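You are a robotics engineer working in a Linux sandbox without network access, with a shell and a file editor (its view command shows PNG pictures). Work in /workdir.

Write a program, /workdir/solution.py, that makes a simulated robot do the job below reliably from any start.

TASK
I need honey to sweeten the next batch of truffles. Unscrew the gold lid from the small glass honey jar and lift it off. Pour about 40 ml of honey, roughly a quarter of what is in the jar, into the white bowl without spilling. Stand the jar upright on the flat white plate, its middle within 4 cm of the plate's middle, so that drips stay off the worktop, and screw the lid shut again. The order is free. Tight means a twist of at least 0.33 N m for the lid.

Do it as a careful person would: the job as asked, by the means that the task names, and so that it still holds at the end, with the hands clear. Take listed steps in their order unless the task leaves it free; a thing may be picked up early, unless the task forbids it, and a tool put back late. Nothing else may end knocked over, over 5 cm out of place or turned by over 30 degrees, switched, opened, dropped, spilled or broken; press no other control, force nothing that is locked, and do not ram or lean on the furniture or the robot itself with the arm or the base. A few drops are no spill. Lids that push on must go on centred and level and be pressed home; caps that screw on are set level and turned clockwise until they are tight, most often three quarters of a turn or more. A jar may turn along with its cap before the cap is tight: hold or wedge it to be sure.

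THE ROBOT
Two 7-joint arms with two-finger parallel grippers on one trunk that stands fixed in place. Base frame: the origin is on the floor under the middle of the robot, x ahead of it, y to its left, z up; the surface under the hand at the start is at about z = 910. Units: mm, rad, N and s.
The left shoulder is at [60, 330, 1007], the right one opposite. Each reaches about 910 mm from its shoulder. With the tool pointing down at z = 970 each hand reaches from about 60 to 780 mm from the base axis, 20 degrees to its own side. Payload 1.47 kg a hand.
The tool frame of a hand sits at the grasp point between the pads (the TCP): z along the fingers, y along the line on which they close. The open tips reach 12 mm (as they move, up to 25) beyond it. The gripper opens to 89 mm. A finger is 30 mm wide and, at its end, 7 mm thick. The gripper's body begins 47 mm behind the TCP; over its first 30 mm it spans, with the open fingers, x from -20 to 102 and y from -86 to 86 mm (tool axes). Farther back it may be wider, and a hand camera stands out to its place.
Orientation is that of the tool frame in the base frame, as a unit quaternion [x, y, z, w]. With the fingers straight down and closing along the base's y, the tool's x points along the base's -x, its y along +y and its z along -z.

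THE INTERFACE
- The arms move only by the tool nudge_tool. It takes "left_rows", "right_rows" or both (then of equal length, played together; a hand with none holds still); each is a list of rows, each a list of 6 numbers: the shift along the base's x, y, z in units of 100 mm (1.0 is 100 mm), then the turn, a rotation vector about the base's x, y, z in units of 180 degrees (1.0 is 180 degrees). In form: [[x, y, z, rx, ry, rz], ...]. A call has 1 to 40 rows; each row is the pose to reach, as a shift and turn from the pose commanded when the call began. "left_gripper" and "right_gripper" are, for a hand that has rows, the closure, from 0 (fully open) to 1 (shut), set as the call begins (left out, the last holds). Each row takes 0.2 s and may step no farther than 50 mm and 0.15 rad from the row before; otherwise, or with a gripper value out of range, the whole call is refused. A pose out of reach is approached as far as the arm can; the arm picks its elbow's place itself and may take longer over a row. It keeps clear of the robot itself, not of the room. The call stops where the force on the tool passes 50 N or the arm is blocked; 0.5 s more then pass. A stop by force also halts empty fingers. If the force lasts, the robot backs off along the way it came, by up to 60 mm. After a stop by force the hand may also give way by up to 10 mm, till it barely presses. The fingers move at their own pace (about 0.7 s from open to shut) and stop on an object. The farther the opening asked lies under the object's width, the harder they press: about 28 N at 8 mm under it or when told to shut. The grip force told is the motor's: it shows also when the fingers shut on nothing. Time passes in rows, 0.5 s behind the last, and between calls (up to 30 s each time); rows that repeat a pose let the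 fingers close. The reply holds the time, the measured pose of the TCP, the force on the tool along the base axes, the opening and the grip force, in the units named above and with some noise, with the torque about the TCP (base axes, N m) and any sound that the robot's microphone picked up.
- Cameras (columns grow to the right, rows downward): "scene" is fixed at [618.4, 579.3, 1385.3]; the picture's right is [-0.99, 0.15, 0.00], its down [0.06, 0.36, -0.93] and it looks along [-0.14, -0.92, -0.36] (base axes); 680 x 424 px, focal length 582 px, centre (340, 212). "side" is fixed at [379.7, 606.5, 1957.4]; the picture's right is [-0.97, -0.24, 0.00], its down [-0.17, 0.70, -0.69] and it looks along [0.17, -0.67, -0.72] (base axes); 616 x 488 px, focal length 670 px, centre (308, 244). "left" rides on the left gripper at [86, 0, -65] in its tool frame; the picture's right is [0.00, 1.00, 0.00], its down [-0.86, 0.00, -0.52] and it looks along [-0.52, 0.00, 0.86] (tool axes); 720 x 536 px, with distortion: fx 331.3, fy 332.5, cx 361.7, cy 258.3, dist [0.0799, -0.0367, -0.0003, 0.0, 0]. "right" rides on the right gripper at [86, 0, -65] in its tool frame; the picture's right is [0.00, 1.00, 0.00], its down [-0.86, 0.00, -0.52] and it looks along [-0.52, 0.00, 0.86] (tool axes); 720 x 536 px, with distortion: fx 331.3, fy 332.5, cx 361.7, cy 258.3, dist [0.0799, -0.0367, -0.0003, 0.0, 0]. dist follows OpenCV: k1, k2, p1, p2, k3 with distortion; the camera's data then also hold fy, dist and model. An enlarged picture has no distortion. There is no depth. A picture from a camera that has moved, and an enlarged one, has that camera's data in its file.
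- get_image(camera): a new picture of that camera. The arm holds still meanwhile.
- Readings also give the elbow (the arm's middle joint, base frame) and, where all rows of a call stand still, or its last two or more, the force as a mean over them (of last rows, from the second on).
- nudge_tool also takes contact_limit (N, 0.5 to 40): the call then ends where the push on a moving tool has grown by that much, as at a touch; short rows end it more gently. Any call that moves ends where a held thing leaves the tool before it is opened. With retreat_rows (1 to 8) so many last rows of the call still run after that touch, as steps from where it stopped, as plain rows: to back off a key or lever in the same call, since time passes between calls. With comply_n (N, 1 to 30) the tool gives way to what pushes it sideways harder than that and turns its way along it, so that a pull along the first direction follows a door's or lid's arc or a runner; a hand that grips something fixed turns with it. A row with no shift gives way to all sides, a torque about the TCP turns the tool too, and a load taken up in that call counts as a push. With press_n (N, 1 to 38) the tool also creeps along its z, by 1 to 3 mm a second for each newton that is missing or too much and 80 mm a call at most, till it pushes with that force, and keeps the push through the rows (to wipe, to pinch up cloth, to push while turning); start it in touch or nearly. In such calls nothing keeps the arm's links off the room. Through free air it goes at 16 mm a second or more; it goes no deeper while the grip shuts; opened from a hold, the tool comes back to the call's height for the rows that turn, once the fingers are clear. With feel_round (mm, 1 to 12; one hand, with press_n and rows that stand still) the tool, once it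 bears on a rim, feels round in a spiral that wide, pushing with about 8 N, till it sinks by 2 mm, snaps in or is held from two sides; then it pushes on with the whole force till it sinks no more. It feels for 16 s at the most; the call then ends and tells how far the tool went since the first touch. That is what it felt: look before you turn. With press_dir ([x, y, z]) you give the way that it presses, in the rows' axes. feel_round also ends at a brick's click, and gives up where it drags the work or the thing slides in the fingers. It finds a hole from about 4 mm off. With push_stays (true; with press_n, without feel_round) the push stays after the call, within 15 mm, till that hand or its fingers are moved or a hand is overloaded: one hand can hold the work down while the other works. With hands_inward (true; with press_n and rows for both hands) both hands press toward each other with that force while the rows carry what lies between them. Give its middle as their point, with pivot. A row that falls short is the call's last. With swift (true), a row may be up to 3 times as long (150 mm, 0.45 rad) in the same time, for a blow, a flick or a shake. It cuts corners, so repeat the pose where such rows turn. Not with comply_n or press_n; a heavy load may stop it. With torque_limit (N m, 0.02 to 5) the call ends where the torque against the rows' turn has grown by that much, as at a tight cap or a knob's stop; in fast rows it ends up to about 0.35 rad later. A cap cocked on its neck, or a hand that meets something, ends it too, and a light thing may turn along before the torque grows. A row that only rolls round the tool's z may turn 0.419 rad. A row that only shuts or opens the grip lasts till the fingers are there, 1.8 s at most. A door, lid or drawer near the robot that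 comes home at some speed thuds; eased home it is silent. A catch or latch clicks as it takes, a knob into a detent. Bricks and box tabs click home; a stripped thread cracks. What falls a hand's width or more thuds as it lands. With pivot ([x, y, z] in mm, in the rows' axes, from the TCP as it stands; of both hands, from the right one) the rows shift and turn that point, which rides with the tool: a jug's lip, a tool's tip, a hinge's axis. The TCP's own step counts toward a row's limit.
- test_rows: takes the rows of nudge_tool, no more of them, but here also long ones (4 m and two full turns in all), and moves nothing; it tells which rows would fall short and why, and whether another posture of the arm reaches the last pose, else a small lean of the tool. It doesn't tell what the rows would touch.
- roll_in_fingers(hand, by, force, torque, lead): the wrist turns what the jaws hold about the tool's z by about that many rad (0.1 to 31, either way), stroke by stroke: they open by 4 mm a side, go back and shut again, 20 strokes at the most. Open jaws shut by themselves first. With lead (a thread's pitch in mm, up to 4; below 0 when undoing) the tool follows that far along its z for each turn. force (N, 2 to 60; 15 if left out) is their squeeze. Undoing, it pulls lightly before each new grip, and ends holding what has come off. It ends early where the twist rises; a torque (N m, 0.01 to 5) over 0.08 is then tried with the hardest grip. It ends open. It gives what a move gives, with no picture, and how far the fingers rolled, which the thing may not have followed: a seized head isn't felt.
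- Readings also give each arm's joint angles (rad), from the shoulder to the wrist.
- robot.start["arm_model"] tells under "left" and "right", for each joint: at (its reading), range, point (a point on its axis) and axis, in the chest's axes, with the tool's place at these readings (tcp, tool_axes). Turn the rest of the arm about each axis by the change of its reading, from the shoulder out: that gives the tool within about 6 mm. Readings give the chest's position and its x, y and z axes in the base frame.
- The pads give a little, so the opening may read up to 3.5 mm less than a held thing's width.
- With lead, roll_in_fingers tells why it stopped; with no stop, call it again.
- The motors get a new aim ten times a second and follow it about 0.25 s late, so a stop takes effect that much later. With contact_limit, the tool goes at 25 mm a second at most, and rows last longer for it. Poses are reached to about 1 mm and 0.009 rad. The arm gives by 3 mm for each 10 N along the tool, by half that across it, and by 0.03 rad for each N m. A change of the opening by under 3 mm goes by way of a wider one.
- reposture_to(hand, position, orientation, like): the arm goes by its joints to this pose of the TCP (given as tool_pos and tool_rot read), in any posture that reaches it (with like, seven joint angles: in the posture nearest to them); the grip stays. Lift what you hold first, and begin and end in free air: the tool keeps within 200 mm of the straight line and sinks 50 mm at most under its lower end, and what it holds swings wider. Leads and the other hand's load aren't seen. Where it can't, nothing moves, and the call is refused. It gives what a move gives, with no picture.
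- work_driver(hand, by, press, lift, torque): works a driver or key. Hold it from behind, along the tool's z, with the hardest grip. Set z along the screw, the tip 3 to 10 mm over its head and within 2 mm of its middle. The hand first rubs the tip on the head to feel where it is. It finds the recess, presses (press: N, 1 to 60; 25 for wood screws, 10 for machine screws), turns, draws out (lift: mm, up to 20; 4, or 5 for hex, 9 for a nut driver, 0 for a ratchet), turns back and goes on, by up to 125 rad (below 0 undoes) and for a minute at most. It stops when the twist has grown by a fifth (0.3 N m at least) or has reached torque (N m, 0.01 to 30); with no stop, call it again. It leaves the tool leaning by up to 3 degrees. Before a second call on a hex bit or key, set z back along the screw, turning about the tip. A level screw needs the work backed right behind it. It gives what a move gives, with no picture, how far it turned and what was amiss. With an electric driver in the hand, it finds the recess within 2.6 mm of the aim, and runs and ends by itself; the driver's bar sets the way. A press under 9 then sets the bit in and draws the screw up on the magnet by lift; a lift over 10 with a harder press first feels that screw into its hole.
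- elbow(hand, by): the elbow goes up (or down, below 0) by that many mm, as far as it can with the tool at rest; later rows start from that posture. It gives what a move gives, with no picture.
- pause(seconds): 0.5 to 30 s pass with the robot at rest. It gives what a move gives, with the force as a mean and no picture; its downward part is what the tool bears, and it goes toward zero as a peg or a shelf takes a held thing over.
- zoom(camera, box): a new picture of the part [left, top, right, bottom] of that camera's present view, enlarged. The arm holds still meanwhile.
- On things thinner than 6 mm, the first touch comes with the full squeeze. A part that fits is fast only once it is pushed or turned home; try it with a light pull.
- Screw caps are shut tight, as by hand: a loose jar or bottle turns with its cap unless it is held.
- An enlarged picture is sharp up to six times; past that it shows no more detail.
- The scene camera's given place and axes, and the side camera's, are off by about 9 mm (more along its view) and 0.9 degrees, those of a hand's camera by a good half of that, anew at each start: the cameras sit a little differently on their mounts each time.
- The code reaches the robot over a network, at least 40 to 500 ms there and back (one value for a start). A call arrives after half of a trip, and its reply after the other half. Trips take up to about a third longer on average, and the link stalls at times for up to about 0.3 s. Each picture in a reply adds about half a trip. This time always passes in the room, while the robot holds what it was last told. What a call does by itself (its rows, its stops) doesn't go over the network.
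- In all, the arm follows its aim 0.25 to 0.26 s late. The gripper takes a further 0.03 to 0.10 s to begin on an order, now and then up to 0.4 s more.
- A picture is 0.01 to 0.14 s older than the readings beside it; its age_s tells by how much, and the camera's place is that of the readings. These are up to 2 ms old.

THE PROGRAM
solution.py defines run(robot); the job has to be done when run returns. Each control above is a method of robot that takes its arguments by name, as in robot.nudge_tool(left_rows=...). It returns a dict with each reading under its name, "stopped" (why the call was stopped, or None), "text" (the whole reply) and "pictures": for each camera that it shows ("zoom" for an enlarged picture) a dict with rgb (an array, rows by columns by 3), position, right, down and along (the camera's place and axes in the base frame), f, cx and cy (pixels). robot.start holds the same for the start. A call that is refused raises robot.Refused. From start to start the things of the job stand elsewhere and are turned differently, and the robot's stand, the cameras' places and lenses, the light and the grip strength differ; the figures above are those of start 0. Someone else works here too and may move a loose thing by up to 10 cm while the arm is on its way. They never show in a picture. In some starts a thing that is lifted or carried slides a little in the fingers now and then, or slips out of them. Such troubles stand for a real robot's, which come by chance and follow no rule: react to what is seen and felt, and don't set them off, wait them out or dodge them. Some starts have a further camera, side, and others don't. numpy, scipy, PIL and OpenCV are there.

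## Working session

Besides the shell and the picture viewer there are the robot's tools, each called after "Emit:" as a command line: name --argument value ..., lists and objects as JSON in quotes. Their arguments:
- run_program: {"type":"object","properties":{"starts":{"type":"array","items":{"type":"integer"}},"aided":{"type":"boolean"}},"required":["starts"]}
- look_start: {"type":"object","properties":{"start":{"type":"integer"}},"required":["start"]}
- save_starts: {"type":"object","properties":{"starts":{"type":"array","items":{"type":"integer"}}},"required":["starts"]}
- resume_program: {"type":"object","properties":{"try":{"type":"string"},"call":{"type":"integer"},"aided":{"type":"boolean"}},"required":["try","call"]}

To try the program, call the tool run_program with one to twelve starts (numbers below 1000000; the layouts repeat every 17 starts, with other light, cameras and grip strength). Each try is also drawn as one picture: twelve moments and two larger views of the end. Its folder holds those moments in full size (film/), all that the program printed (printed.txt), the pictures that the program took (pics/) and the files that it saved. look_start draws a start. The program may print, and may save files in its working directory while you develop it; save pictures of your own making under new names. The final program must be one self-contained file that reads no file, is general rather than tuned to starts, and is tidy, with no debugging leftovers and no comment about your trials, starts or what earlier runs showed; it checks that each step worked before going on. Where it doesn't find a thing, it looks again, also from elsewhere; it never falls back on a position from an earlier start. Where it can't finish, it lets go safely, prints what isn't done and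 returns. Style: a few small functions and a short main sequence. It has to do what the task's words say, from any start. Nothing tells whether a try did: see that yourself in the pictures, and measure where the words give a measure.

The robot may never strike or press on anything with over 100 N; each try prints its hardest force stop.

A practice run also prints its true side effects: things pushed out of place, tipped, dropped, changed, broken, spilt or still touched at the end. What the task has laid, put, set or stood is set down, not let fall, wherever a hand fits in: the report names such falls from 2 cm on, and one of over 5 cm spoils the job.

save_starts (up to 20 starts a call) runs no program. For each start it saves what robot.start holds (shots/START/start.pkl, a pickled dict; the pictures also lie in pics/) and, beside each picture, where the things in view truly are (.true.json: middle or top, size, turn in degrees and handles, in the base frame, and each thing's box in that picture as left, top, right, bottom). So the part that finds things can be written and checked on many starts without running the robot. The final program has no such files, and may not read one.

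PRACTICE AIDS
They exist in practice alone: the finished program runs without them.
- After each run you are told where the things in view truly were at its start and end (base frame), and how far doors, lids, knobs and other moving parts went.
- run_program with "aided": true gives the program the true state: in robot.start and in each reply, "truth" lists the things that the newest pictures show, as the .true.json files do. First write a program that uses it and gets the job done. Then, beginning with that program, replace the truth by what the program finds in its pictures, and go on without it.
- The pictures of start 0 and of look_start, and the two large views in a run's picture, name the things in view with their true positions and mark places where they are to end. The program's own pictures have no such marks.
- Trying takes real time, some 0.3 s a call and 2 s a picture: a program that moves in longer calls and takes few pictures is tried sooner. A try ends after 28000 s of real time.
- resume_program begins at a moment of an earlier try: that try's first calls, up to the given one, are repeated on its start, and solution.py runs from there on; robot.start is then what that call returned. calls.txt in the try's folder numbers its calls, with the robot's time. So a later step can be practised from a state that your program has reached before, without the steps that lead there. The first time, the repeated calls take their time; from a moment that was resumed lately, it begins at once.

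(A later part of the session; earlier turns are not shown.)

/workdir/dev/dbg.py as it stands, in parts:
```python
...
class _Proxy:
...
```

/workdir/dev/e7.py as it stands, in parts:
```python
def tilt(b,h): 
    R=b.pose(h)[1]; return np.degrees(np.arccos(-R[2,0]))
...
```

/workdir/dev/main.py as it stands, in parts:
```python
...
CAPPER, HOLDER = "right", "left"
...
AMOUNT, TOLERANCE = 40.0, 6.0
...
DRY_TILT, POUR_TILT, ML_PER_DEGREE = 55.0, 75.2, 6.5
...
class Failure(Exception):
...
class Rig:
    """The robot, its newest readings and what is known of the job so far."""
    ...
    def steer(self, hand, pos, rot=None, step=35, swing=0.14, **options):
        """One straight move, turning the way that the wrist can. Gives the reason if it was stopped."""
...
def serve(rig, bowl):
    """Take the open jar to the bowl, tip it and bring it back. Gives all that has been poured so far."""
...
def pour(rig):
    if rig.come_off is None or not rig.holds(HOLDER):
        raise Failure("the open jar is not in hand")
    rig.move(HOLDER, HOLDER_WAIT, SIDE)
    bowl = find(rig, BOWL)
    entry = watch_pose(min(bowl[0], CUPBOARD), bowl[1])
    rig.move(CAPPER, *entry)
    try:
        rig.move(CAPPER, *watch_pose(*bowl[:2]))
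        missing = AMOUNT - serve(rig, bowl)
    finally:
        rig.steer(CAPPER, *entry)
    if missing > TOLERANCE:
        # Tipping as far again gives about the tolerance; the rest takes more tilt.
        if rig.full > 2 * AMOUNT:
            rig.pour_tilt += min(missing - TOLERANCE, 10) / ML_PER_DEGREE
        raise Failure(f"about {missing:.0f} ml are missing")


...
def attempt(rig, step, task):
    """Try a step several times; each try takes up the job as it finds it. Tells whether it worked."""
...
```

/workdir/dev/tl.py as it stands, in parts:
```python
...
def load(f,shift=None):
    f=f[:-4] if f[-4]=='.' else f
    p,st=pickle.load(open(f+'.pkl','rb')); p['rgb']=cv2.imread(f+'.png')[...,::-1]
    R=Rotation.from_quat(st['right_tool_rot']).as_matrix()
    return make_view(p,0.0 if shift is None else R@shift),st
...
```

View /tmp/m.png

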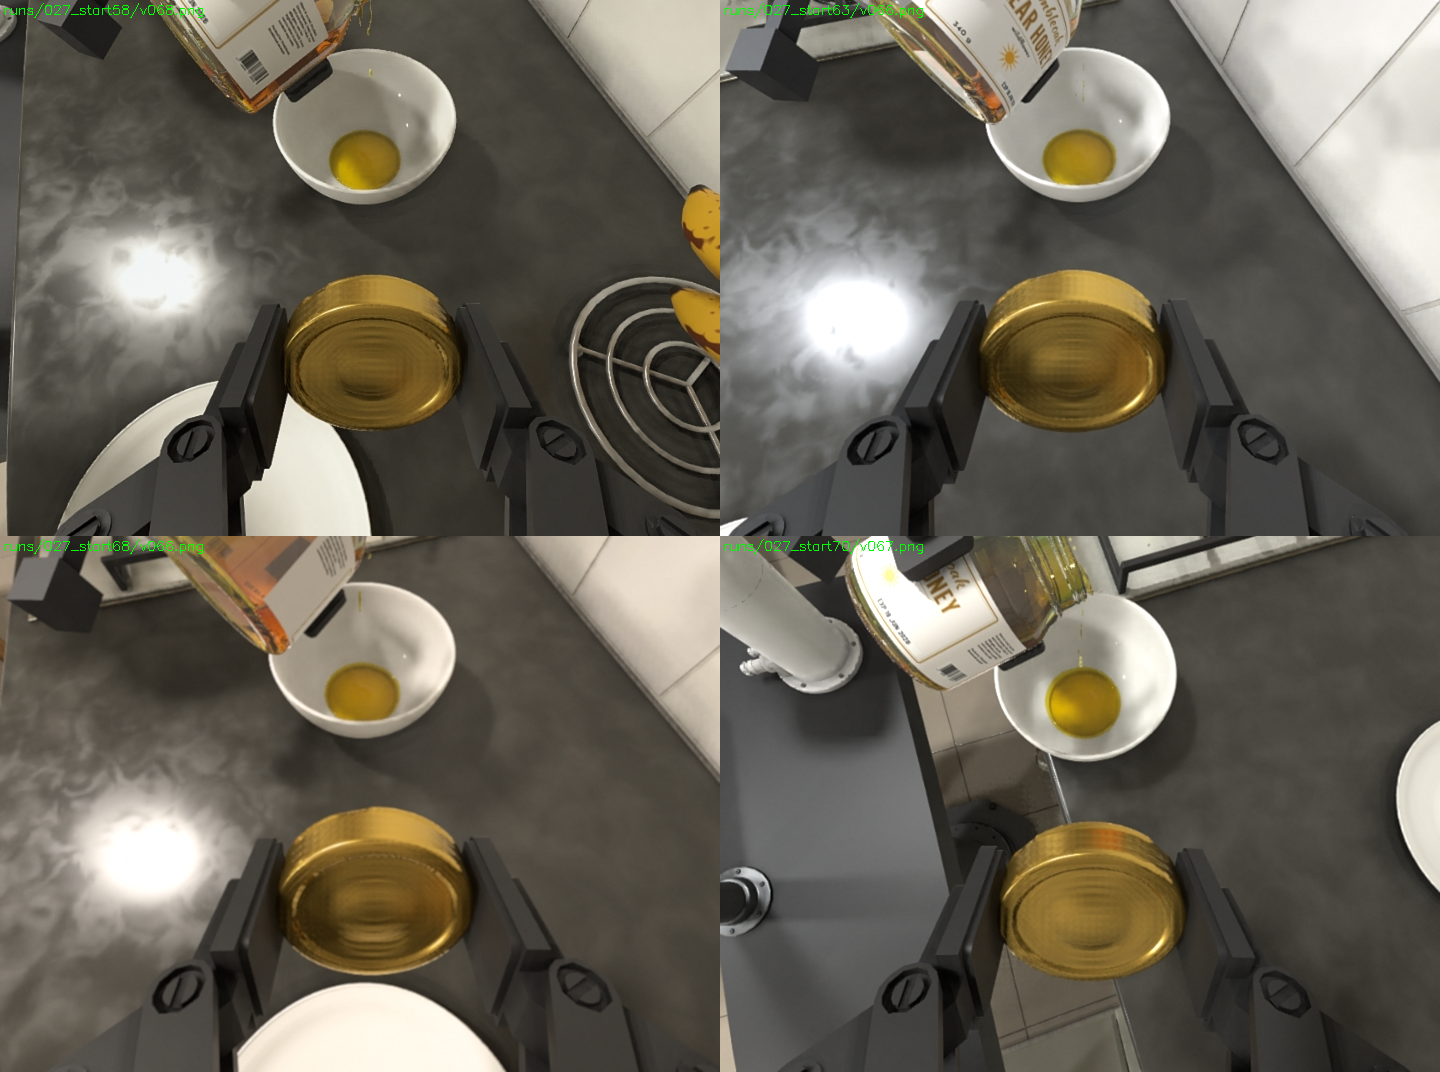

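```bash
cd /workdir; grep -A6 "roll_in_fingers" runs/027_start63/log.txt | cut -c1-330; for d in runs/027_start* runs/026_start*; do grep -A5 "roll_in_fingers.*'by': 12" $d/log.txt | grep -i "twist" | sed 's/^ *//' | cut -c1-200 | tr '\n' '|'; echo; done
```

```text
[34] t68.4 roll_in_fingers {'hand': 'right', 'by': -12, 'force': 28, 'torque': 2, 'lead': -3}
      L p[440.4, -178.6, 1111.1] F[0.3, 0.0, -0.7] T[0.06, 0.0, 0.04] w68.1 g27.4 q[0.6 0.  0.2 2.1 2.4 0.8 0.6]
      R p[441.1, -179.6, 1179.0] F[0.9, -0.6, -0.5] T[0.03, 0.0, -0.02] w59.3 g28.0 q[ 0.4 -0.2 -0.   1.6 -0.   1.7 -2.7]
      fingers rolled: -5.934
      strokes: 3
      stopped: it has come off its thread and is still held
   # unscrew None
--
[85] t221.4 roll_in_fingers {'hand': 'right', 'by': 12, 'force': 28, 'torque': 0.6, 'lead': 3}
      L p[440.5, -178.4, 1111.1] F[-0.14, -0.22, -3.44] T[0.0, 0.02, 0.02] w67.0 g25.8 q[0.6 0.  0.3 2.1 2.4 0.7 0.6]
      R p[441.1, -180.2, 1171.7] F[-0.1, 0.14, 0.1] T[-0.03, 0.0, 0.01] w73.3 g0.0 q[ 0.2 -0.2  0.1  1.6  0.   1.7  1.2]
      fingers rolled: 4.573
      strokes: 3
      stopped: the twist at the wrist rose to the torque asked for
[86] t222.3 nudge_tool {'right_rows': 1, 'right_gripper': 0.12}
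--
[89] t236.7 roll_in_fingers {'hand': 'right', 'by': 12, 'force': 28, 'torque': 0.6, 'lead': 3}
      L p[440.3, -178.3, 1110.7] F[-0.05, -0.05, -3.62] T[-0.01, -0.03, 0.0] w67.0 g26.1 q[0.6 0.  0.3 2.1 2.4 0.7 0.6]
      R p[439.6, -179.4, 1172.5] F[0.01, -0.16, 0.21] T[0.0, -0.01, -0.03] w73.1 g0.0 q[ 0.3 -0.2  0.   1.6  0.   1.7  0.1]
      fingers rolled: 0.017
      strokes: 2
      stopped: the twist at the wrist rose to the torque asked for
[90] t238.1 nudge_tool {'right_rows': 1, 'right_gripper': 1}
stopped: the twist at the wrist rose to the torque asked for|stopped: the twist at the wrist rose to the torque asked for|
stopped: the twist at the wrist rose to the torque asked for|stopped: the twist at the wrist rose to the torque asked for|
stopped: the twist at the wrist rose to the torque asked for|stopped: the twist at the wrist rose to the torque asked for|
stopped: the twist at the wrist rose to the torque asked for|stopped: the twist at the wrist rose to the torque asked for|
stopped: the twist at the wrist rose to the torque asked for|stopped: the twist at the wrist rose to the torque asked for|
stopped: the twist at the wrist rose to the torque asked for|stopped: the twist at the wrist rose to the torque asked for|
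stopped: the twist at the wrist rose to the torque asked for|stopped: the twist at the wrist rose to the torque asked for|
stopped: the twist at the wrist rose to the torque asked for|stopped: the twist at the wrist rose to the torque asked for|
stopped: the twist at the wrist rose to the torque asked for|stopped: the twist at the wrist rose to the torque asked for|

stopped: the twist at the wrist rose to the torque asked for|stopped: the twist at the wrist rose to the torque asked for|
stopped: the twist at the wrist rose to the torque asked for|stopped: the twist at the wrist rose to the torque asked for|
stopped: the twist at the wrist rose to the torque asked for|stopped: the twist at the wrist rose to the torque asked for|
stopped: the twist at the wrist rose to the torque asked for|stopped: the twist at the wrist rose to the torque asked for|
stopped: the twist at the wrist rose to the torque asked for|stopped: the twist at the wrist rose to the torque asked for|
stopped: the twist at the wrist rose to the torque asked for|stopped: the twist at the wrist rose to the torque asked for|
```

```bash
cd /workdir; grep -n "STEP\|calibrate\|clear_spot" runs/027_start63/log.txt; grep -B4 "STEP pour done" runs/027_start63/log.txt | cut -c1-200; python - <<'E'
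import pickle,numpy as np
d=pickle.load(open('runs/027_start63/v035.pkl','rb'))[1]
print(d['right_tool_rot'])
E
sed -i 's/^    if missing > TOLERANCE:/    if missing > TOLERANCE:/' dev/main.py; sed -n '/^def pour(/,/^# Closing/p' dev/main.py
```

```text
55:   # calibrate_camera None
72:   # STEP get_ready done
101:   # clear_spot [ 440. -180. 1171.]
152:   # STEP open_jar done
258:   # STEP pour done
323:   # STEP close_jar done
379:   # STEP place_jar done
386:   # STEP let_go done
      R p[687.5, -279.8, 1077.0] F[-0.2, 0.3, -0.5] T[-0.01, 0.03, 0.02] w59.3 g28.0 q[ 0.1  0.4 -0.5  1.5  1.2  1.4 -1.8]
[74] t191.5 nudge_tool {'right_rows': 6}
      L p[520.0, 149.1, 1150.6] F[0.4, -0.5, -2.5] T[0.01, 0.0, 0.01] w67.6 g27.4 q[ 0.2 -0.2 -0.3  2.3  1.6  1.4  1. ]
      R p[486.2, -243.4, 1122.5] F[0.2, -0.4, 0.4] T[0.01, 0.02, 0.03] w59.3 g27.6 q[ 0.3 -0.4 -0.4  2.1  0.6  1.2 -1.5]
   # STEP pour done
[0.047, 0.999, 0.002, 0.003]
def pour(rig):
    if rig.come_off is None or not rig.holds(HOLDER):
        raise Failure("the open jar is not in hand")
    rig.move(HOLDER, HOLDER_WAIT, SIDE)
    bowl = find(rig, BOWL)
    entry = watch_pose(min(bowl[0], CUPBOARD), bowl[1])
    rig.move(CAPPER, *entry)
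    try:
        rig.move(CAPPER, *watch_pose(*bowl[:2]))
        missing = AMOUNT - serve(rig, bowl)
    finally:
        rig.steer(CAPPER, *entry)
    if missing > TOLERANCE:
        # Tipping as far again gives about the tolerance; the rest takes more tilt.
        if rig.full > 2 * AMOUNT:
            rig.pour_tilt += min(missing - TOLERANCE, 10) / ML_PER_DEGREE
        raise Failure(f"about {missing:.0f} ml are missing")


# Closing the jar
```

```bash
cd /workdir; python - <<'E'
s=open('dev/main.py').read()
s=s.replace('''        missing = AMOUNT - serve(rig, bowl)
    finally:
        rig.steer(CAPPER, *entry)
    if missing > TOLERANCE:
        # Tipping as far again gives about the tolerance; the rest takes more tilt.
        if rig.full > 2 * AMOUNT:
            rig.pour_tilt += min(missing - TOLERANCE, 10) / ML_PER_DEGREE
        raise Failure(f"about {missing:.0f} ml are missing")
''','''        poured = serve(rig, bowl)
    finally:
        rig.steer(CAPPER, *entry)
    if poured < AMOUNT - TOLERANCE:
        # Tipping as far again gives about the tolerance; the rest takes more tilt.
        if rig.full > 2 * AMOUNT:
            rig.pour_tilt += min(AMOUNT - TOLERANCE - poured, 10) / ML_PER_DEGREE
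        raise Failure(f"only about {poured:.0f} ml came out")
    print(f"Poured about {poured:.0f} ml of honey")
''')
open('dev/main.py','w').write(s)
E
cat > dev/r4.py <<'E'

def _resume(robot):
    rig = Rig.__new__(Rig); rig.robot = _Proxy(robot); rig.robot._last = robot.start; rig.state = robot.start
    rig.camera_shift = {CAPPER: np.zeros(3), HOLDER: np.zeros(3)}
    rig.come_off = Rotation.from_quat([0.047, 0.999, 0.002, 0.003]).as_matrix(); rig.work = np.array([440., -180, 1171])
    rig.seen = dict(lid=np.array([440., -180, 1009]), bowl=np.array([754., -77, 978]), plate=np.array([469., -379, 930]))
    return rig
def run(robot):
    rig = _resume(robot)
    attempt(rig, place_jar, "stand the jar on the plate")
    attempt(rig, let_go, "let go")
E
cat dev/main.py dev/dbg.py dev/r4.py > solution.py
```

```text
(no output)
```

Emit:
resume_program --try "027_start63" --call 74 --aided true

```text
start 63: the program ran to its end; ended at 249 s after 28 calls; force stops 0; side effects: none; picture: runs/028_start63/film.png
truly, at the start (base frame, mm): honey jar middle [447.0, -173.0, 958.0], turned 10.0 degrees; cereal bowl middle [754.0, -77.0, 944.0], turned -14.0 degrees; side plate top [469.0, -379.0, 916.0], turned -81.0 degrees; lid middle [447.0, -173.0, 1002.0], turned 10.0 degrees; small burner cap middle [565.0, 294.0, 938.0], turned -90.0 degrees; side plate middle [469.0, -379.0, 920.0], turned -81.0 degrees; pan support middle [665.0, 302.0, 934.0], turned -90.0 degrees; spark button middle [435.0, 299.0, 920.0], slid to -0.0 (shut 0.0, open 3.0); food processor dial middle [98.0, -529.0, 981.0], turned to 0.0 degrees (shut 0.0, open 60.0); large burner cap middle [765.0, 294.0, 938.0], turned -90.0 degrees
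truly, at the end (base frame, mm): honey jar middle [415.0, -83.0, 958.0], turned 21.0 degrees; cereal bowl middle [754.0, -77.0, 944.0], turned -14.0 degrees; side plate top [469.0, -379.0, 916.0], turned -81.0 degrees; lid middle [516.0, -221.0, 917.0], turned -178.0 degrees; pan support middle [665.0, 302.0, 934.0], turned -90.0 degrees; side plate middle [469.0, -379.0, 920.0], turned -81.0 degrees
truly, parts that move: spark button slides from 0 (shut) to 3 (open) mm: -0 at the start, -0 to -0 on the way, -0 at the end; food processor dial turns from 0 (shut) to 60 (open) degrees: 0 at the start, 0 to 0 on the way, 0 at the end
[0] retry place_jar: the jar is not shut
[0] retry place_jar: the jar is not shut
[0] retry place_jar: the jar is not shut
[0] retry place_jar: the jar is not shut
[0] retry place_jar: the jar is not shut
Not done: stand the jar on the plate (the jar is not shut)
```

```bash
cd /workdir; cat dev/main.py dev/dbg.py > solution.py
```

```text
(no output)
```

Emit:
run_program --starts '[69,71,72,73,74,76,77,78,79,81,82,83]' --aided true

```text
start 69: the program ran to its end; ended at 317 s after 118 calls; force stops 0; side effects: none; picture: runs/029_start69/film.png
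truly, at the start (base frame, mm): honey jar middle [466.0, -222.0, 958.0], turned 89.0 degrees; cereal bowl middle [694.0, -143.0, 944.0], turned -170.0 degrees; side plate top [576.0, -410.0, 916.0], turned -165.0 degrees; lid middle [466.0, -222.0, 1002.0], turned 89.0 degrees; food processor dial middle [148.0, -529.0, 981.0], turned to 0.0 degrees (shut 0.0, open 60.0)
truly, at the end (base frame, mm): honey jar middle [575.0, -408.0, 964.0], turned 63.0 degrees; cereal bowl middle [694.0, -143.0, 944.0], turned -170.0 degrees; side plate top [576.0, -410.0, 916.0], turned -165.0 degrees; lid middle [575.0, -408.0, 1009.0], turned 125.0 degrees; pan support middle [715.0, 302.0, 934.0], turned -90.0 degrees; side plate middle [576.0, -410.0, 920.0], turned -165.0 degrees; large burner cap middle [815.0, 294.0, 938.0], turned -90.0 degrees; orange middle [780.0, 419.0, 1007.0], turned 30.0 degrees; orange middle [738.0, 477.0, 1004.0], turned -44.0 degrees; food processor dial middle [148.0, -529.0, 981.0], turned to 0.0 degrees (shut 0.0, open 60.0)
truly, parts that move: food processor dial turns from 0 (shut) to 60 (open) degrees: 0 at the start, 0 to 0 on the way, 0 at the end; spark button slides from 0 (shut) to 3 (open) mm: -0 at the start, -0 to -0 on the way, -0 at the end; front right hob knob turns from 0 (shut) to 160 (open) degrees: 0 at the start, 0 to 0 on the way, 0 at the end; back right hob knob turns from 0 (shut) to 160 (open) degrees: 0 at the start, 0 to 0 on the way, 0 at the end; oven timer dial turns from 0 (shut) to 270 (open) degrees: 0 at the start, 0 to 0 on the way, 0 at the end
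Poured about 45 ml of honey

start 71: the program ran to its end; ended at 302 s after 115 calls; force stops 0; side effects: none; picture: runs/029_start71/film.png
truly, at the start (base frame, mm): honey jar middle [544.0, -209.0, 958.0], turned 44.0 degrees; cereal bowl middle [738.0, 45.0, 944.0], turned -6.0 degrees; side plate top [564.0, -429.0, 916.0], turned 6.0 degrees; lid middle [544.0, -209.0, 1002.0], turned 44.0 degrees; small burner cap middle [615.0, 294.0, 938.0], turned -90.0 degrees; spark button middle [485.0, 299.0, 920.0], slid to -0.0 (shut 0.0, open 3.0); pan support middle [715.0, 302.0, 934.0], turned -90.0 degrees; food processor dial middle [148.0, -529.0, 981.0], turned to 0.0 degrees (shut 0.0, open 60.0); front right hob knob middle [487.0, 363.0, 927.0], turned to 0.0 degrees (shut 0.0, open 160.0); large burner cap middle [815.0, 294.0, 938.0], turned -90.0 degrees
truly, at the end (base frame, mm): honey jar middle [566.0, -430.0, 964.0], turned 3.0 degrees; cereal bowl middle [738.0, 45.0, 944.0], turned -6.0 degrees; side plate top [564.0, -429.0, 916.0], turned 6.0 degrees; lid middle [566.0, -430.0, 1009.0], turned 75.0 degrees; small burner cap middle [615.0, 294.0, 938.0], turned -90.0 degrees; spark button middle [485.0, 299.0, 920.0], slid to -0.0 (shut 0.0, open 3.0); front right hob knob middle [487.0, 363.0, 927.0], turned to 0.0 degrees (shut 0.0, open 160.0); pan support middle [715.0, 302.0, 934.0], turned -90.0 degrees; side plate middle [564.0, -429.0, 920.0], turned 6.0 degrees; back right hob knob middle [487.0, 419.0, 927.0], turned to 0.0 degrees (shut 0.0, open 160.0); large burner cap middle [815.0, 294.0, 938.0], turned -90.0 degrees; back left hob knob middle [487.0, 475.0, 927.0], turned to 0.0 degrees (shut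 0.0, open 160.0); orange middle [780.0, 419.0, 1007.0], turned 30.0 degrees; food processor dial middle [148.0, -529.0, 981.0], turned to 0.0 degrees (shut 0.0, open 60.0); orange middle [738.0, 477.0, 1004.0], turned -44.0 degrees; oven timer dial middle [406.0, 345.0, 781.0], turned to 0.0 degrees (shut 0.0, open 270.0)
truly, parts that move: spark button slides from 0 (shut) to 3 (open) mm: -0 at the start, -0 to -0 on the way, -0 at the end; food processor dial turns from 0 (shut) to 60 (open) degrees: 0 at the start, 0 to 0 on the way, 0 at the end; front right hob knob turns from 0 (shut) to 160 (open) degrees: 0 at the start, 0 to 0 on the way, 0 at the end; back right hob knob turns from 0 (shut) to 160 (open) degrees: 0 at the start, 0 to 0 on the way, 0 at the end; back left hob knob turns from 0 (shut) to 160 (open) degrees: 0 at the start, 0 to 0 on the way, 0 at the end; oven timer dial turns from 0 (shut) to 270 (open) degrees: 0 at the start, 0 to 0 on the way, 0 at the end
Poured about 40 ml of honey

start 72: the program ran to its end; ended at 317 s after 118 calls; force stops 0; side effects: none; picture: runs/029_start72/film.png
truly, at the start (base frame, mm): honey jar middle [660.0, -301.0, 958.0], turned -33.0 degrees; cereal bowl middle [516.0, -8.0, 944.0], turned 164.0 degrees; side plate top [440.0, -487.0, 916.0], turned -90.0 degrees; side plate middle [440.0, -487.0, 920.0], turned -90.0 degrees; food processor dial middle [48.0, -529.0, 981.0], turned to 0.0 degrees (shut 0.0, open 60.0); spark button middle [385.0, 299.0, 920.0], slid to -0.0 (shut 0.0, open 3.0); small burner cap middle [515.0, 294.0, 938.0], turned -90.0 degrees
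truly, at the end (base frame, mm): honey jar middle [438.0, -489.0, 964.0], turned -71.0 degrees; cereal bowl middle [516.0, -8.0, 944.0], turned 164.0 degrees; side plate top [440.0, -487.0, 916.0], turned -90.0 degrees; lid middle [438.0, -489.0, 1009.0], turned -1.0 degrees; pan support middle [615.0, 302.0, 934.0], turned -90.0 degrees; side plate middle [440.0, -487.0, 920.0], turned -90.0 degrees; bunch of spotted bananas middle [773.0, -489.0, 1072.0], turned -108.0 degrees; food processor dial middle [48.0, -529.0, 981.0], turned to 0.0 degrees (shut 0.0, open 60.0); drive spindle middle [48.0, -694.0, 1077.0], turned to -0.0 degrees (shut 0.0, open 360.0)
truly, parts that move: food processor dial turns from 0 (shut) to 60 (open) degrees: 0 at the start, 0 to 0 on the way, 0 at the end; spark button slides from 0 (shut) to 3 (open) mm: -0 at the start, -0 to -0 on the way, -0 at the end; front right hob knob turns from 0 (shut) to 160 (open) degrees: 0 at the start, 0 to 0 on the way, 0 at the end; hazelnut jar clip turns from 0 (shut) to 100 (open) degrees: 0 at the start, 0 to 0 on the way, 0 at the end; raisin jar lid turns from 0 (shut) to 150 (open) degrees: -0 at the start, -0 to -0 on the way, -0 at the end; drive spindle turns from 0 (shut) to 360 (open) degrees: -0 at the start, -0 to -0 on the way, -0 at the end
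Poured about 40 ml of honey

start 73: the program ran to its end; ended at 409 s after 163 calls; force stops 0; side effects: none; picture: runs/029_start73/film.png
truly, at the start (base frame, mm): honey jar middle [458.0, -223.0, 958.0], turned 81.0 degrees; cereal bowl middle [617.0, -114.0, 944.0], turned 112.0 degrees; side plate top [540.0, -480.0, 916.0], turned -90.0 degrees; lid middle [458.0, -223.0, 1002.0], turned 81.0 degrees; food processor dial middle [148.0, -529.0, 981.0], turned to 0.0 degrees (shut 0.0, open 60.0); drive spindle middle [148.0, -694.0, 1077.0], turned to -0.0 degrees (shut 0.0, open 360.0)
truly, at the end (base frame, mm): honey jar middle [540.0, -482.0, 964.0], turned 57.0 degrees; cereal bowl middle [617.0, -114.0, 944.0], turned 112.0 degrees; side plate top [540.0, -480.0, 916.0], turned -90.0 degrees; lid middle [540.0, -482.0, 1009.0], turned 107.0 degrees; small burner cap middle [615.0, 294.0, 938.0], turned -90.0 degrees; front right hob knob middle [487.0, 363.0, 927.0], turned to 0.0 degrees (shut 0.0, open 160.0); pan support middle [715.0, 302.0, 934.0], turned -90.0 degrees; side plate middle [540.0, -480.0, 920.0], turned -90.0 degrees; back right hob knob middle [487.0, 419.0, 927.0], turned to 0.0 degrees (shut 0.0, open 160.0); large burner cap middle [815.0, 294.0, 938.0], turned -90.0 degrees; food processor dial middle [148.0, -529.0, 981.0], turned to 0.0 degrees (shut 0.0, open 60.0); back left hob knob middle [487.0, 475.0, 927.0], turned to 0.0 degrees (shut 0.0, open 160.0); orange middle [780.0, 418.0, 1007.0], turned 30.0 degrees; drive spindle middle [148.0, -694.0, 1077.0], turned to -0.0 degrees (shut 0.0, open 360.0); orange middle [738.0, 477.0, 1004.0], turned -44.0 degrees; oven timer dial middle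 [406.0, 345.0, 781.0], turned to 0.0 degrees (shut 0.0, open 270.0)
truly, parts that move: food processor dial turns from 0 (shut) to 60 (open) degrees: 0 at the start, 0 to 0 on the way, 0 at the end; drive spindle turns from 0 (shut) to 360 (open) degrees: -0 at the start, -0 to -0 on the way, -0 at the end; spark button slides from 0 (shut) to 3 (open) mm: -0 at the start, -0 to -0 on the way, -0 at the end; front right hob knob turns from 0 (shut) to 160 (open) degrees: 0 at the start, 0 to 0 on the way, 0 at the end; back right hob knob turns from 0 (shut) to 160 (open) degrees: 0 at the start, 0 to 0 on the way, 0 at the end; back left hob knob turns from 0 (shut) to 160 (open) degrees: 0 at the start, 0 to 0 on the way, 0 at the end; oven timer dial turns from 0 (shut) to 270 (open) degrees: 0 at the start, 0 to 0 on the way, 0 at the end; front left hob knob turns from 0 (shut) to 160 (open) degrees: 0 at the start, 0 to 0 on the way, 0 at the end
[26] retry open_jar: the right hand was stopped: stopped in row 9 (right hand): the held thing left the tool; the commanded pose is now the measured one
Poured about 41 ml of honey

start 74: the program ran to its end; ended at 275 s after 111 calls; force stops 0; side effects: none; picture: runs/029_start74/film.png
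truly, at the start (base frame, mm): honey jar middle [532.0, -170.0, 958.0], turned 70.0 degrees; cereal bowl middle [552.0, 23.0, 944.0], turned 134.0 degrees; side plate top [612.0, -373.0, 916.0], turned 135.0 degrees; lid middle [532.0, -170.0, 1002.0], turned 70.0 degrees; food processor dial middle [148.0, -529.0, 981.0], turned to 0.0 degrees (shut 0.0, open 60.0); spark button middle [485.0, 299.0, 920.0], slid to -0.0 (shut 0.0, open 3.0); small burner cap middle [615.0, 294.0, 938.0], turned -90.0 degrees
truly, at the end (base frame, mm): honey jar middle [614.0, -373.0, 964.0], turned 40.0 degrees; cereal bowl middle [552.0, 23.0, 944.0], turned 134.0 degrees; side plate top [612.0, -373.0, 916.0], turned 135.0 degrees; lid middle [614.0, -373.0, 1009.0], turned 109.0 degrees; pan support middle [715.0, 302.0, 934.0], turned -90.0 degrees; side plate middle [612.0, -373.0, 920.0], turned 135.0 degrees; food processor dial middle [148.0, -529.0, 981.0], turned to 0.0 degrees (shut 0.0, open 60.0)
truly, parts that move: food processor dial turns from 0 (shut) to 60 (open) degrees: 0 at the start, 0 to 0 on the way, 0 at the end; spark button slides from 0 (shut) to 3 (open) mm: -0 at the start, -0 to -0 on the way, -0 at the end; front right hob knob turns from 0 (shut) to 160 (open) degrees: 0 at the start, 0 to 0 on the way, 0 at the end; back right hob knob turns from 0 (shut) to 160 (open) degrees: 0 at the start, 0 to 0 on the way, 0 at the end; back left hob knob turns from 0 (shut) to 160 (open) degrees: 0 at the start, 0 to 0 on the way, 0 at the end; oven timer dial turns from 0 (shut) to 270 (open) degrees: 0 at the start, 0 to 0 on the way, 0 at the end
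Poured about 39 ml of honey

start 76: the program ran to its end; ended at 350 s after 118 calls; force stops 0; side effects: none; picture: runs/029_start76/film.png
truly, at the start (base frame, mm): honey jar middle [678.0, -222.0, 958.0], turned 48.0 degrees; cereal bowl middle [669.0, -22.0, 944.0], turned 89.0 degrees; side plate top [444.0, -423.0, 916.0], turned -81.0 degrees
truly, at the end (base frame, mm): honey jar middle [446.0, -424.0, 964.0], turned 31.0 degrees; cereal bowl middle [669.0, -22.0, 944.0], turned 89.0 degrees; side plate top [444.0, -423.0, 916.0], turned -81.0 degrees; lid middle [446.0, -424.0, 1009.0], turned 79.0 degrees; small burner cap middle [565.0, 294.0, 938.0], turned -90.0 degrees; spark button middle [435.0, 299.0, 920.0], slid to -0.0 (shut 0.0, open 3.0); pan support middle [665.0, 302.0, 934.0], turned -90.0 degrees; front right hob knob middle [437.0, 363.0, 927.0], turned to 0.0 degrees (shut 0.0, open 160.0); side plate middle [444.0, -423.0, 920.0], turned -81.0 degrees; large burner cap middle [765.0, 294.0, 938.0], turned -90.0 degrees; back right hob knob middle [437.0, 419.0, 927.0], turned to 0.0 degrees (shut 0.0, open 160.0); orange middle [730.0, 418.0, 1007.0], turned 30.0 degrees; orange middle [688.0, 477.0, 1004.0], turned -44.0 degrees; green apple middle [741.0, 496.0, 1050.0], turned -65.0 degrees; food processor dial middle [98.0, -529.0, 981.0], turned to 0.0 degrees (shut 0.0, open 60.0); butternut squash middle [837.0, 449.0, 1067.0], turned -26.0 degrees
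truly, parts that move: spark button slides from 0 (shut) to 3 (open) mm: -0 at the start, -0 to -0 on the way, -0 at the end; front right hob knob turns from 0 (shut) to 160 (open) degrees: 0 at the start, 0 to 0 on the way, 0 at the end; back right hob knob turns from 0 (shut) to 160 (open) degrees: 0 at the start, 0 to 0 on the way, 0 at the end; back left hob knob turns from 0 (shut) to 160 (open) degrees: 0 at the start, 0 to 0 on the way, 0 at the end; food processor dial turns from 0 (shut) to 60 (open) degrees: 0 at the start, 0 to 0 on the way, 0 at the end
Poured about 37 ml of honey

start 77: the program ran to its end; ended at 303 s after 117 calls; force stops 0; side effects: none; picture: runs/029_start77/film.png
truly, at the start (base frame, mm): honey jar middle [703.0, -160.0, 958.0], turned -143.0 degrees; cereal bowl middle [524.0, -163.0, 944.0], turned 175.0 degrees; side plate top [495.0, -429.0, 916.0], turned 30.0 degrees; food processor dial middle [148.0, -529.0, 981.0], turned to 0.0 degrees (shut 0.0, open 60.0); side plate middle [495.0, -429.0, 920.0], turned 30.0 degrees
truly, at the end (base frame, mm): honey jar middle [497.0, -427.0, 964.0], turned -180.0 degrees; cereal bowl middle [524.0, -163.0, 944.0], turned 175.0 degrees; side plate top [495.0, -429.0, 916.0], turned 30.0 degrees; lid middle [497.0, -427.0, 1009.0], turned -129.0 degrees; pan support middle [715.0, 302.0, 934.0], turned -90.0 degrees; side plate middle [495.0, -429.0, 920.0], turned 30.0 degrees; food processor dial middle [148.0, -529.0, 981.0], turned to 0.0 degrees (shut 0.0, open 60.0); drive spindle middle [148.0, -694.0, 1077.0], turned to -0.0 degrees (shut 0.0, open 360.0)
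truly, parts that move: food processor dial turns from 0 (shut) to 60 (open) degrees: 0 at the start, 0 to 0 on the way, 0 at the end; spark button slides from 0 (shut) to 3 (open) mm: -0 at the start, -0 to -0 on the way, -0 at the end; front right hob knob turns from 0 (shut) to 160 (open) degrees: 0 at the start, 0 to 0 on the way, 0 at the end; back right hob knob turns from 0 (shut) to 160 (open) degrees: 0 at the start, 0 to 0 on the way, 0 at the end; back left hob knob turns from 0 (shut) to 160 (open) degrees: 0 at the start, 0 to 0 on the way, 0 at the end; oven timer dial turns from 0 (shut) to 270 (open) degrees: 0 at the start, 0 to 0 on the way, 0 at the end; front left hob knob turns from 0 (shut) to 160 (open) degrees: 0 at the start, 0 to 0 on the way, 0 at the end; drive spindle turns from 0 (shut) to 360 (open) degrees: -0 at the start, -0 to -0 on the way, -0 at the end
Poured about 42 ml of honey

start 78: the program ran to its end; ended at 361 s after 122 calls; force stops 0; side effects: none; picture: runs/029_start78/film.png
truly, at the start (base frame, mm): honey jar middle [622.0, -242.0, 958.0], turned 108.0 degrees; cereal bowl middle [480.0, -29.0, 944.0], turned -163.0 degrees; side plate top [588.0, -415.0, 916.0], turned -86.0 degrees; food processor dial middle [148.0, -529.0, 981.0], turned to 0.0 degrees (shut 0.0, open 60.0); lid middle [622.0, -242.0, 1002.0], turned 108.0 degrees; spark button middle [485.0, 299.0, 920.0], slid to -0.0 (shut 0.0, open 3.0)
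truly, at the end (base frame, mm): honey jar middle [589.0, -417.0, 964.0], turned 93.0 degrees; cereal bowl middle [480.0, -29.0, 944.0], turned -163.0 degrees; side plate top [588.0, -415.0, 916.0], turned -86.0 degrees; lid middle [589.0, -417.0, 1009.0], turned 149.0 degrees; pan support middle [715.0, 302.0, 934.0], turned -90.0 degrees; side plate middle [588.0, -415.0, 920.0], turned -86.0 degrees; food processor dial middle [148.0, -529.0, 981.0], turned to 0.0 degrees (shut 0.0, open 60.0)
truly, parts that move: food processor dial turns from 0 (shut) to 60 (open) degrees: 0 at the start, 0 to 0 on the way, 0 at the end; spark button slides from 0 (shut) to 3 (open) mm: -0 at the start, -0 to -0 on the way, -0 at the end; front right hob knob turns from 0 (shut) to 160 (open) degrees: 0 at the start, 0 to 0 on the way, 0 at the end; back right hob knob turns from 0 (shut) to 160 (open) degrees: 0 at the start, 0 to 0 on the way, 0 at the end; oven timer dial turns from 0 (shut) to 270 (open) degrees: 0 at the start, 0 to 0 on the way, 0 at the end
[25] retry open_jar: the right hand was stopped: stopped in row 6 (right hand): the held thing left the tool; the commanded pose is now the measured one
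Poured about 43 ml of honey

start 79: the program ran to its end; ended at 315 s after 115 calls; force stops 0; side effects: none; picture: runs/029_start79/film.png
truly, at the start (base frame, mm): honey jar middle [730.0, -232.0, 958.0], turned 160.0 degrees; cereal bowl middle [594.0, -33.0, 944.0], turned 16.0 degrees; side plate top [540.0, -483.0, 916.0], turned -90.0 degrees; food processor dial middle [148.0, -529.0, 981.0], turned to 0.0 degrees (shut 0.0, open 60.0); spark button middle [485.0, 299.0, 920.0], slid to -0.0 (shut 0.0, open 3.0)
truly, at the end (base frame, mm): honey jar middle [543.0, -483.0, 964.0], turned 124.0 degrees; cereal bowl middle [594.0, -33.0, 944.0], turned 16.0 degrees; side plate top [540.0, -483.0, 916.0], turned -90.0 degrees; lid middle [543.0, -483.0, 1009.0], turned -177.0 degrees; pan support middle [715.0, 302.0, 934.0], turned -90.0 degrees; side plate middle [540.0, -483.0, 920.0], turned -90.0 degrees; large burner cap middle [815.0, 294.0, 938.0], turned -90.0 degrees; food processor dial middle [148.0, -529.0, 981.0], turned to 0.0 degrees (shut 0.0, open 60.0); orange middle [780.0, 419.0, 1007.0], turned 30.0 degrees; drive spindle middle [148.0, -694.0, 1077.0], turned to -0.0 degrees (shut 0.0, open 360.0); oven timer dial middle [406.0, 345.0, 781.0], turned to 0.0 degrees (shut 0.0, open 270.0); food processor base middle [148.0, -666.0, 982.0], turned 180.0 degrees
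truly, parts that move: food processor dial turns from 0 (shut) to 60 (open) degrees: 0 at the start, 0 to 0 on the way, 0 at the end; spark button slides from 0 (shut) to 3 (open) mm: -0 at the start, -0 to -0 on the way, -0 at the end; front right hob knob turns from 0 (shut) to 160 (open) degrees: 0 at the start, 0 to 0 on the way, 0 at the end; back right hob knob turns from 0 (shut) to 160 (open) degrees: 0 at the start, 0 to 0 on the way, 0 at the end; back left hob knob turns from 0 (shut) to 160 (open) degrees: 0 at the start, 0 to 0 on the way, 0 at the end; oven timer dial turns from 0 (shut) to 270 (open) degrees: 0 at the start, 0 to 0 on the way, 0 at the end; drive spindle turns from 0 (shut) to 360 (open) degrees: -0 at the start, -0 to -0 on the way, -0 at the end; hazelnut jar clip turns from 0 (shut) to 100 (open) degrees: 0 at the start, 0 to 0 on the way, 0 at the end
Poured about 41 ml of honey

start 81: the program ran to its end; ended at 298 s after 118 calls; force stops 0; side effects: none; picture: runs/029_start81/film.png
truly, at the start (base frame, mm): honey jar middle [647.0, -144.0, 958.0], turned 28.0 degrees; cereal bowl middle [486.0, 33.0, 944.0], turned 118.0 degrees; side plate top [536.0, -353.0, 916.0], turned -119.0 degrees; spark button middle [435.0, 299.0, 920.0], slid to -0.0 (shut 0.0, open 3.0); small burner cap middle [565.0, 294.0, 938.0], turned -90.0 degrees; lid middle [647.0, -144.0, 1002.0], turned 28.0 degrees; front right hob knob middle [437.0, 363.0, 927.0], turned to 0.0 degrees (shut 0.0, open 160.0); side plate middle [536.0, -353.0, 920.0], turned -119.0 degrees
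truly, at the end (base frame, mm): honey jar middle [537.0, -349.0, 964.0], turned 8.0 degrees; cereal bowl middle [486.0, 33.0, 944.0], turned 118.0 degrees; side plate top [536.0, -353.0, 916.0], turned -119.0 degrees; lid middle [537.0, -349.0, 1009.0], turned 76.0 degrees; small burner cap middle [565.0, 294.0, 938.0], turned -90.0 degrees; spark button middle [435.0, 299.0, 920.0], slid to -0.0 (shut 0.0, open 3.0); pan support middle [665.0, 302.0, 934.0], turned -90.0 degrees; front right hob knob middle [437.0, 363.0, 927.0], turned to 0.0 degrees (shut 0.0, open 160.0); side plate middle [536.0, -353.0, 920.0], turned -119.0 degrees; large burner cap middle [765.0, 294.0, 938.0], turned -90.0 degrees; back right hob knob middle [437.0, 419.0, 927.0], turned to 0.0 degrees (shut 0.0, open 160.0); orange middle [730.0, 419.0, 1007.0], turned 30.0 degrees; orange middle [688.0, 477.0, 1004.0], turned -44.0 degrees; green apple middle [741.0, 496.0, 1050.0], turned -65.0 degrees; butternut squash middle [837.0, 449.0, 1067.0], turned -26.0 degrees; orange middle [797.0, 443.0, 996.0], turned 51.0 degrees
truly, parts that move: spark button slides from 0 (shut) to 3 (open) mm: -0 at the start, -0 to -0 on the way, -0 at the end; front right hob knob turns from 0 (shut) to 160 (open) degrees: 0 at the start, 0 to 0 on the way, 0 at the end; back right hob knob turns from 0 (shut) to 160 (open) degrees: 0 at the start, 0 to 0 on the way, 0 at the end; back left hob knob turns from 0 (shut) to 160 (open) degrees: 0 at the start, 0 to 0 on the way, 0 at the end
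Poured about 36 ml of honey

start 82: the program ran to its end; ended at 418 s after 153 calls; force stops 0; side effects: none; picture: runs/029_start82/film.png
truly, at the start (base frame, mm): honey jar middle [443.0, -270.0, 958.0], turned 35.0 degrees; cereal bowl middle [578.0, -52.0, 944.0], turned -15.0 degrees; side plate top [540.0, -458.0, 916.0], turned -90.0 degrees; lid middle [443.0, -270.0, 1002.0], turned 35.0 degrees; food processor dial middle [148.0, -529.0, 981.0], turned to 0.0 degrees (shut 0.0, open 60.0); drive spindle middle [148.0, -694.0, 1077.0], turned to -0.0 degrees (shut 0.0, open 360.0); side plate middle [540.0, -458.0, 920.0], turned -90.0 degrees
truly, at the end (base frame, mm): honey jar middle [542.0, -478.0, 964.0], turned -3.0 degrees; cereal bowl middle [578.0, -52.0, 944.0], turned -15.0 degrees; side plate top [540.0, -458.0, 916.0], turned -90.0 degrees; lid middle [542.0, -478.0, 1009.0], turned 56.0 degrees; pan support middle [715.0, 302.0, 934.0], turned -90.0 degrees; side plate middle [540.0, -458.0, 920.0], turned -90.0 degrees; food processor dial middle [148.0, -529.0, 981.0], turned to 0.0 degrees (shut 0.0, open 60.0); drive spindle middle [148.0, -694.0, 1077.0], turned to -0.0 degrees (shut 0.0, open 360.0)
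truly, parts that move: food processor dial turns from 0 (shut) to 60 (open) degrees: 0 at the start, 0 to 0 on the way, 0 at the end; drive spindle turns from 0 (shut) to 360 (open) degrees: -0 at the start, -0 to -0 on the way, -0 at the end; spark button slides from 0 (shut) to 3 (open) mm: -0 at the start, -0 to -0 on the way, -0 at the end; front right hob knob turns from 0 (shut) to 160 (open) degrees: 0 at the start, 0 to 0 on the way, 0 at the end; back right hob knob turns from 0 (shut) to 160 (open) degrees: 0 at the start, 0 to 0 on the way, 0 at the end; oven timer dial turns from 0 (shut) to 270 (open) degrees: 0 at the start, 0 to 0 on the way, 0 at the end
[77] retry pour: only about 34 ml came out
Poured about 38 ml of honey

start 83: the program ran to its end; ended at 326 s after 115 calls; force stops 0; side effects: none; picture: runs/029_start83/film.png
truly, at the start (base frame, mm): honey jar middle [725.0, -85.0, 958.0], turned 54.0 degrees; cereal bowl middle [477.0, -50.0, 944.0], turned 132.0 degrees; side plate top [583.0, -388.0, 916.0], turned 11.0 degrees; spark button middle [485.0, 299.0, 920.0], slid to -0.0 (shut 0.0, open 3.0); front right hob knob middle [487.0, 363.0, 927.0], turned to 0.0 degrees (shut 0.0, open 160.0); small burner cap middle [615.0, 294.0, 938.0], turned -90.0 degrees; food processor dial middle [148.0, -529.0, 981.0], turned to 0.0 degrees (shut 0.0, open 60.0); back right hob knob middle [487.0, 419.0, 927.0], turned to 0.0 degrees (shut 0.0, open 160.0); lid middle [725.0, -85.0, 1002.0], turned 54.0 degrees
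truly, at the end (base frame, mm): honey jar middle [586.0, -387.0, 964.0], turned 25.0 degrees; cereal bowl middle [477.0, -50.0, 944.0], turned 132.0 degrees; side plate top [583.0, -388.0, 916.0], turned 11.0 degrees; lid middle [586.0, -387.0, 1009.0], turned 93.0 degrees; pan support middle [715.0, 302.0, 934.0], turned -90.0 degrees; side plate middle [583.0, -388.0, 920.0], turned 11.0 degrees; large burner cap middle [815.0, 294.0, 938.0], turned -90.0 degrees; food processor dial middle [148.0, -529.0, 981.0], turned to 0.0 degrees (shut 0.0, open 60.0)
truly, parts that move: spark button slides from 0 (shut) to 3 (open) mm: -0 at the start, -0 to -0 on the way, -0 at the end; front right hob knob turns from 0 (shut) to 160 (open) degrees: 0 at the start, 0 to 0 on the way, 0 at the end; food processor dial turns from 0 (shut) to 60 (open) degrees: 0 at the start, 0 to 0 on the way, 0 at the end; back right hob knob turns from 0 (shut) to 160 (open) degrees: 0 at the start, 0 to 0 on the way, 0 at the end; back left hob knob turns from 0 (shut) to 160 (open) degrees: 0 at the start, 0 to 0 on the way, 0 at the end; oven timer dial turns from 0 (shut) to 270 (open) degrees: 0 at the start, 0 to 0 on the way, 0 at the end; front left hob knob turns from 0 (shut) to 160 (open) degrees: 0 at the start, 0 to 0 on the way, 0 at the end
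Poured about 47 ml of honey
```

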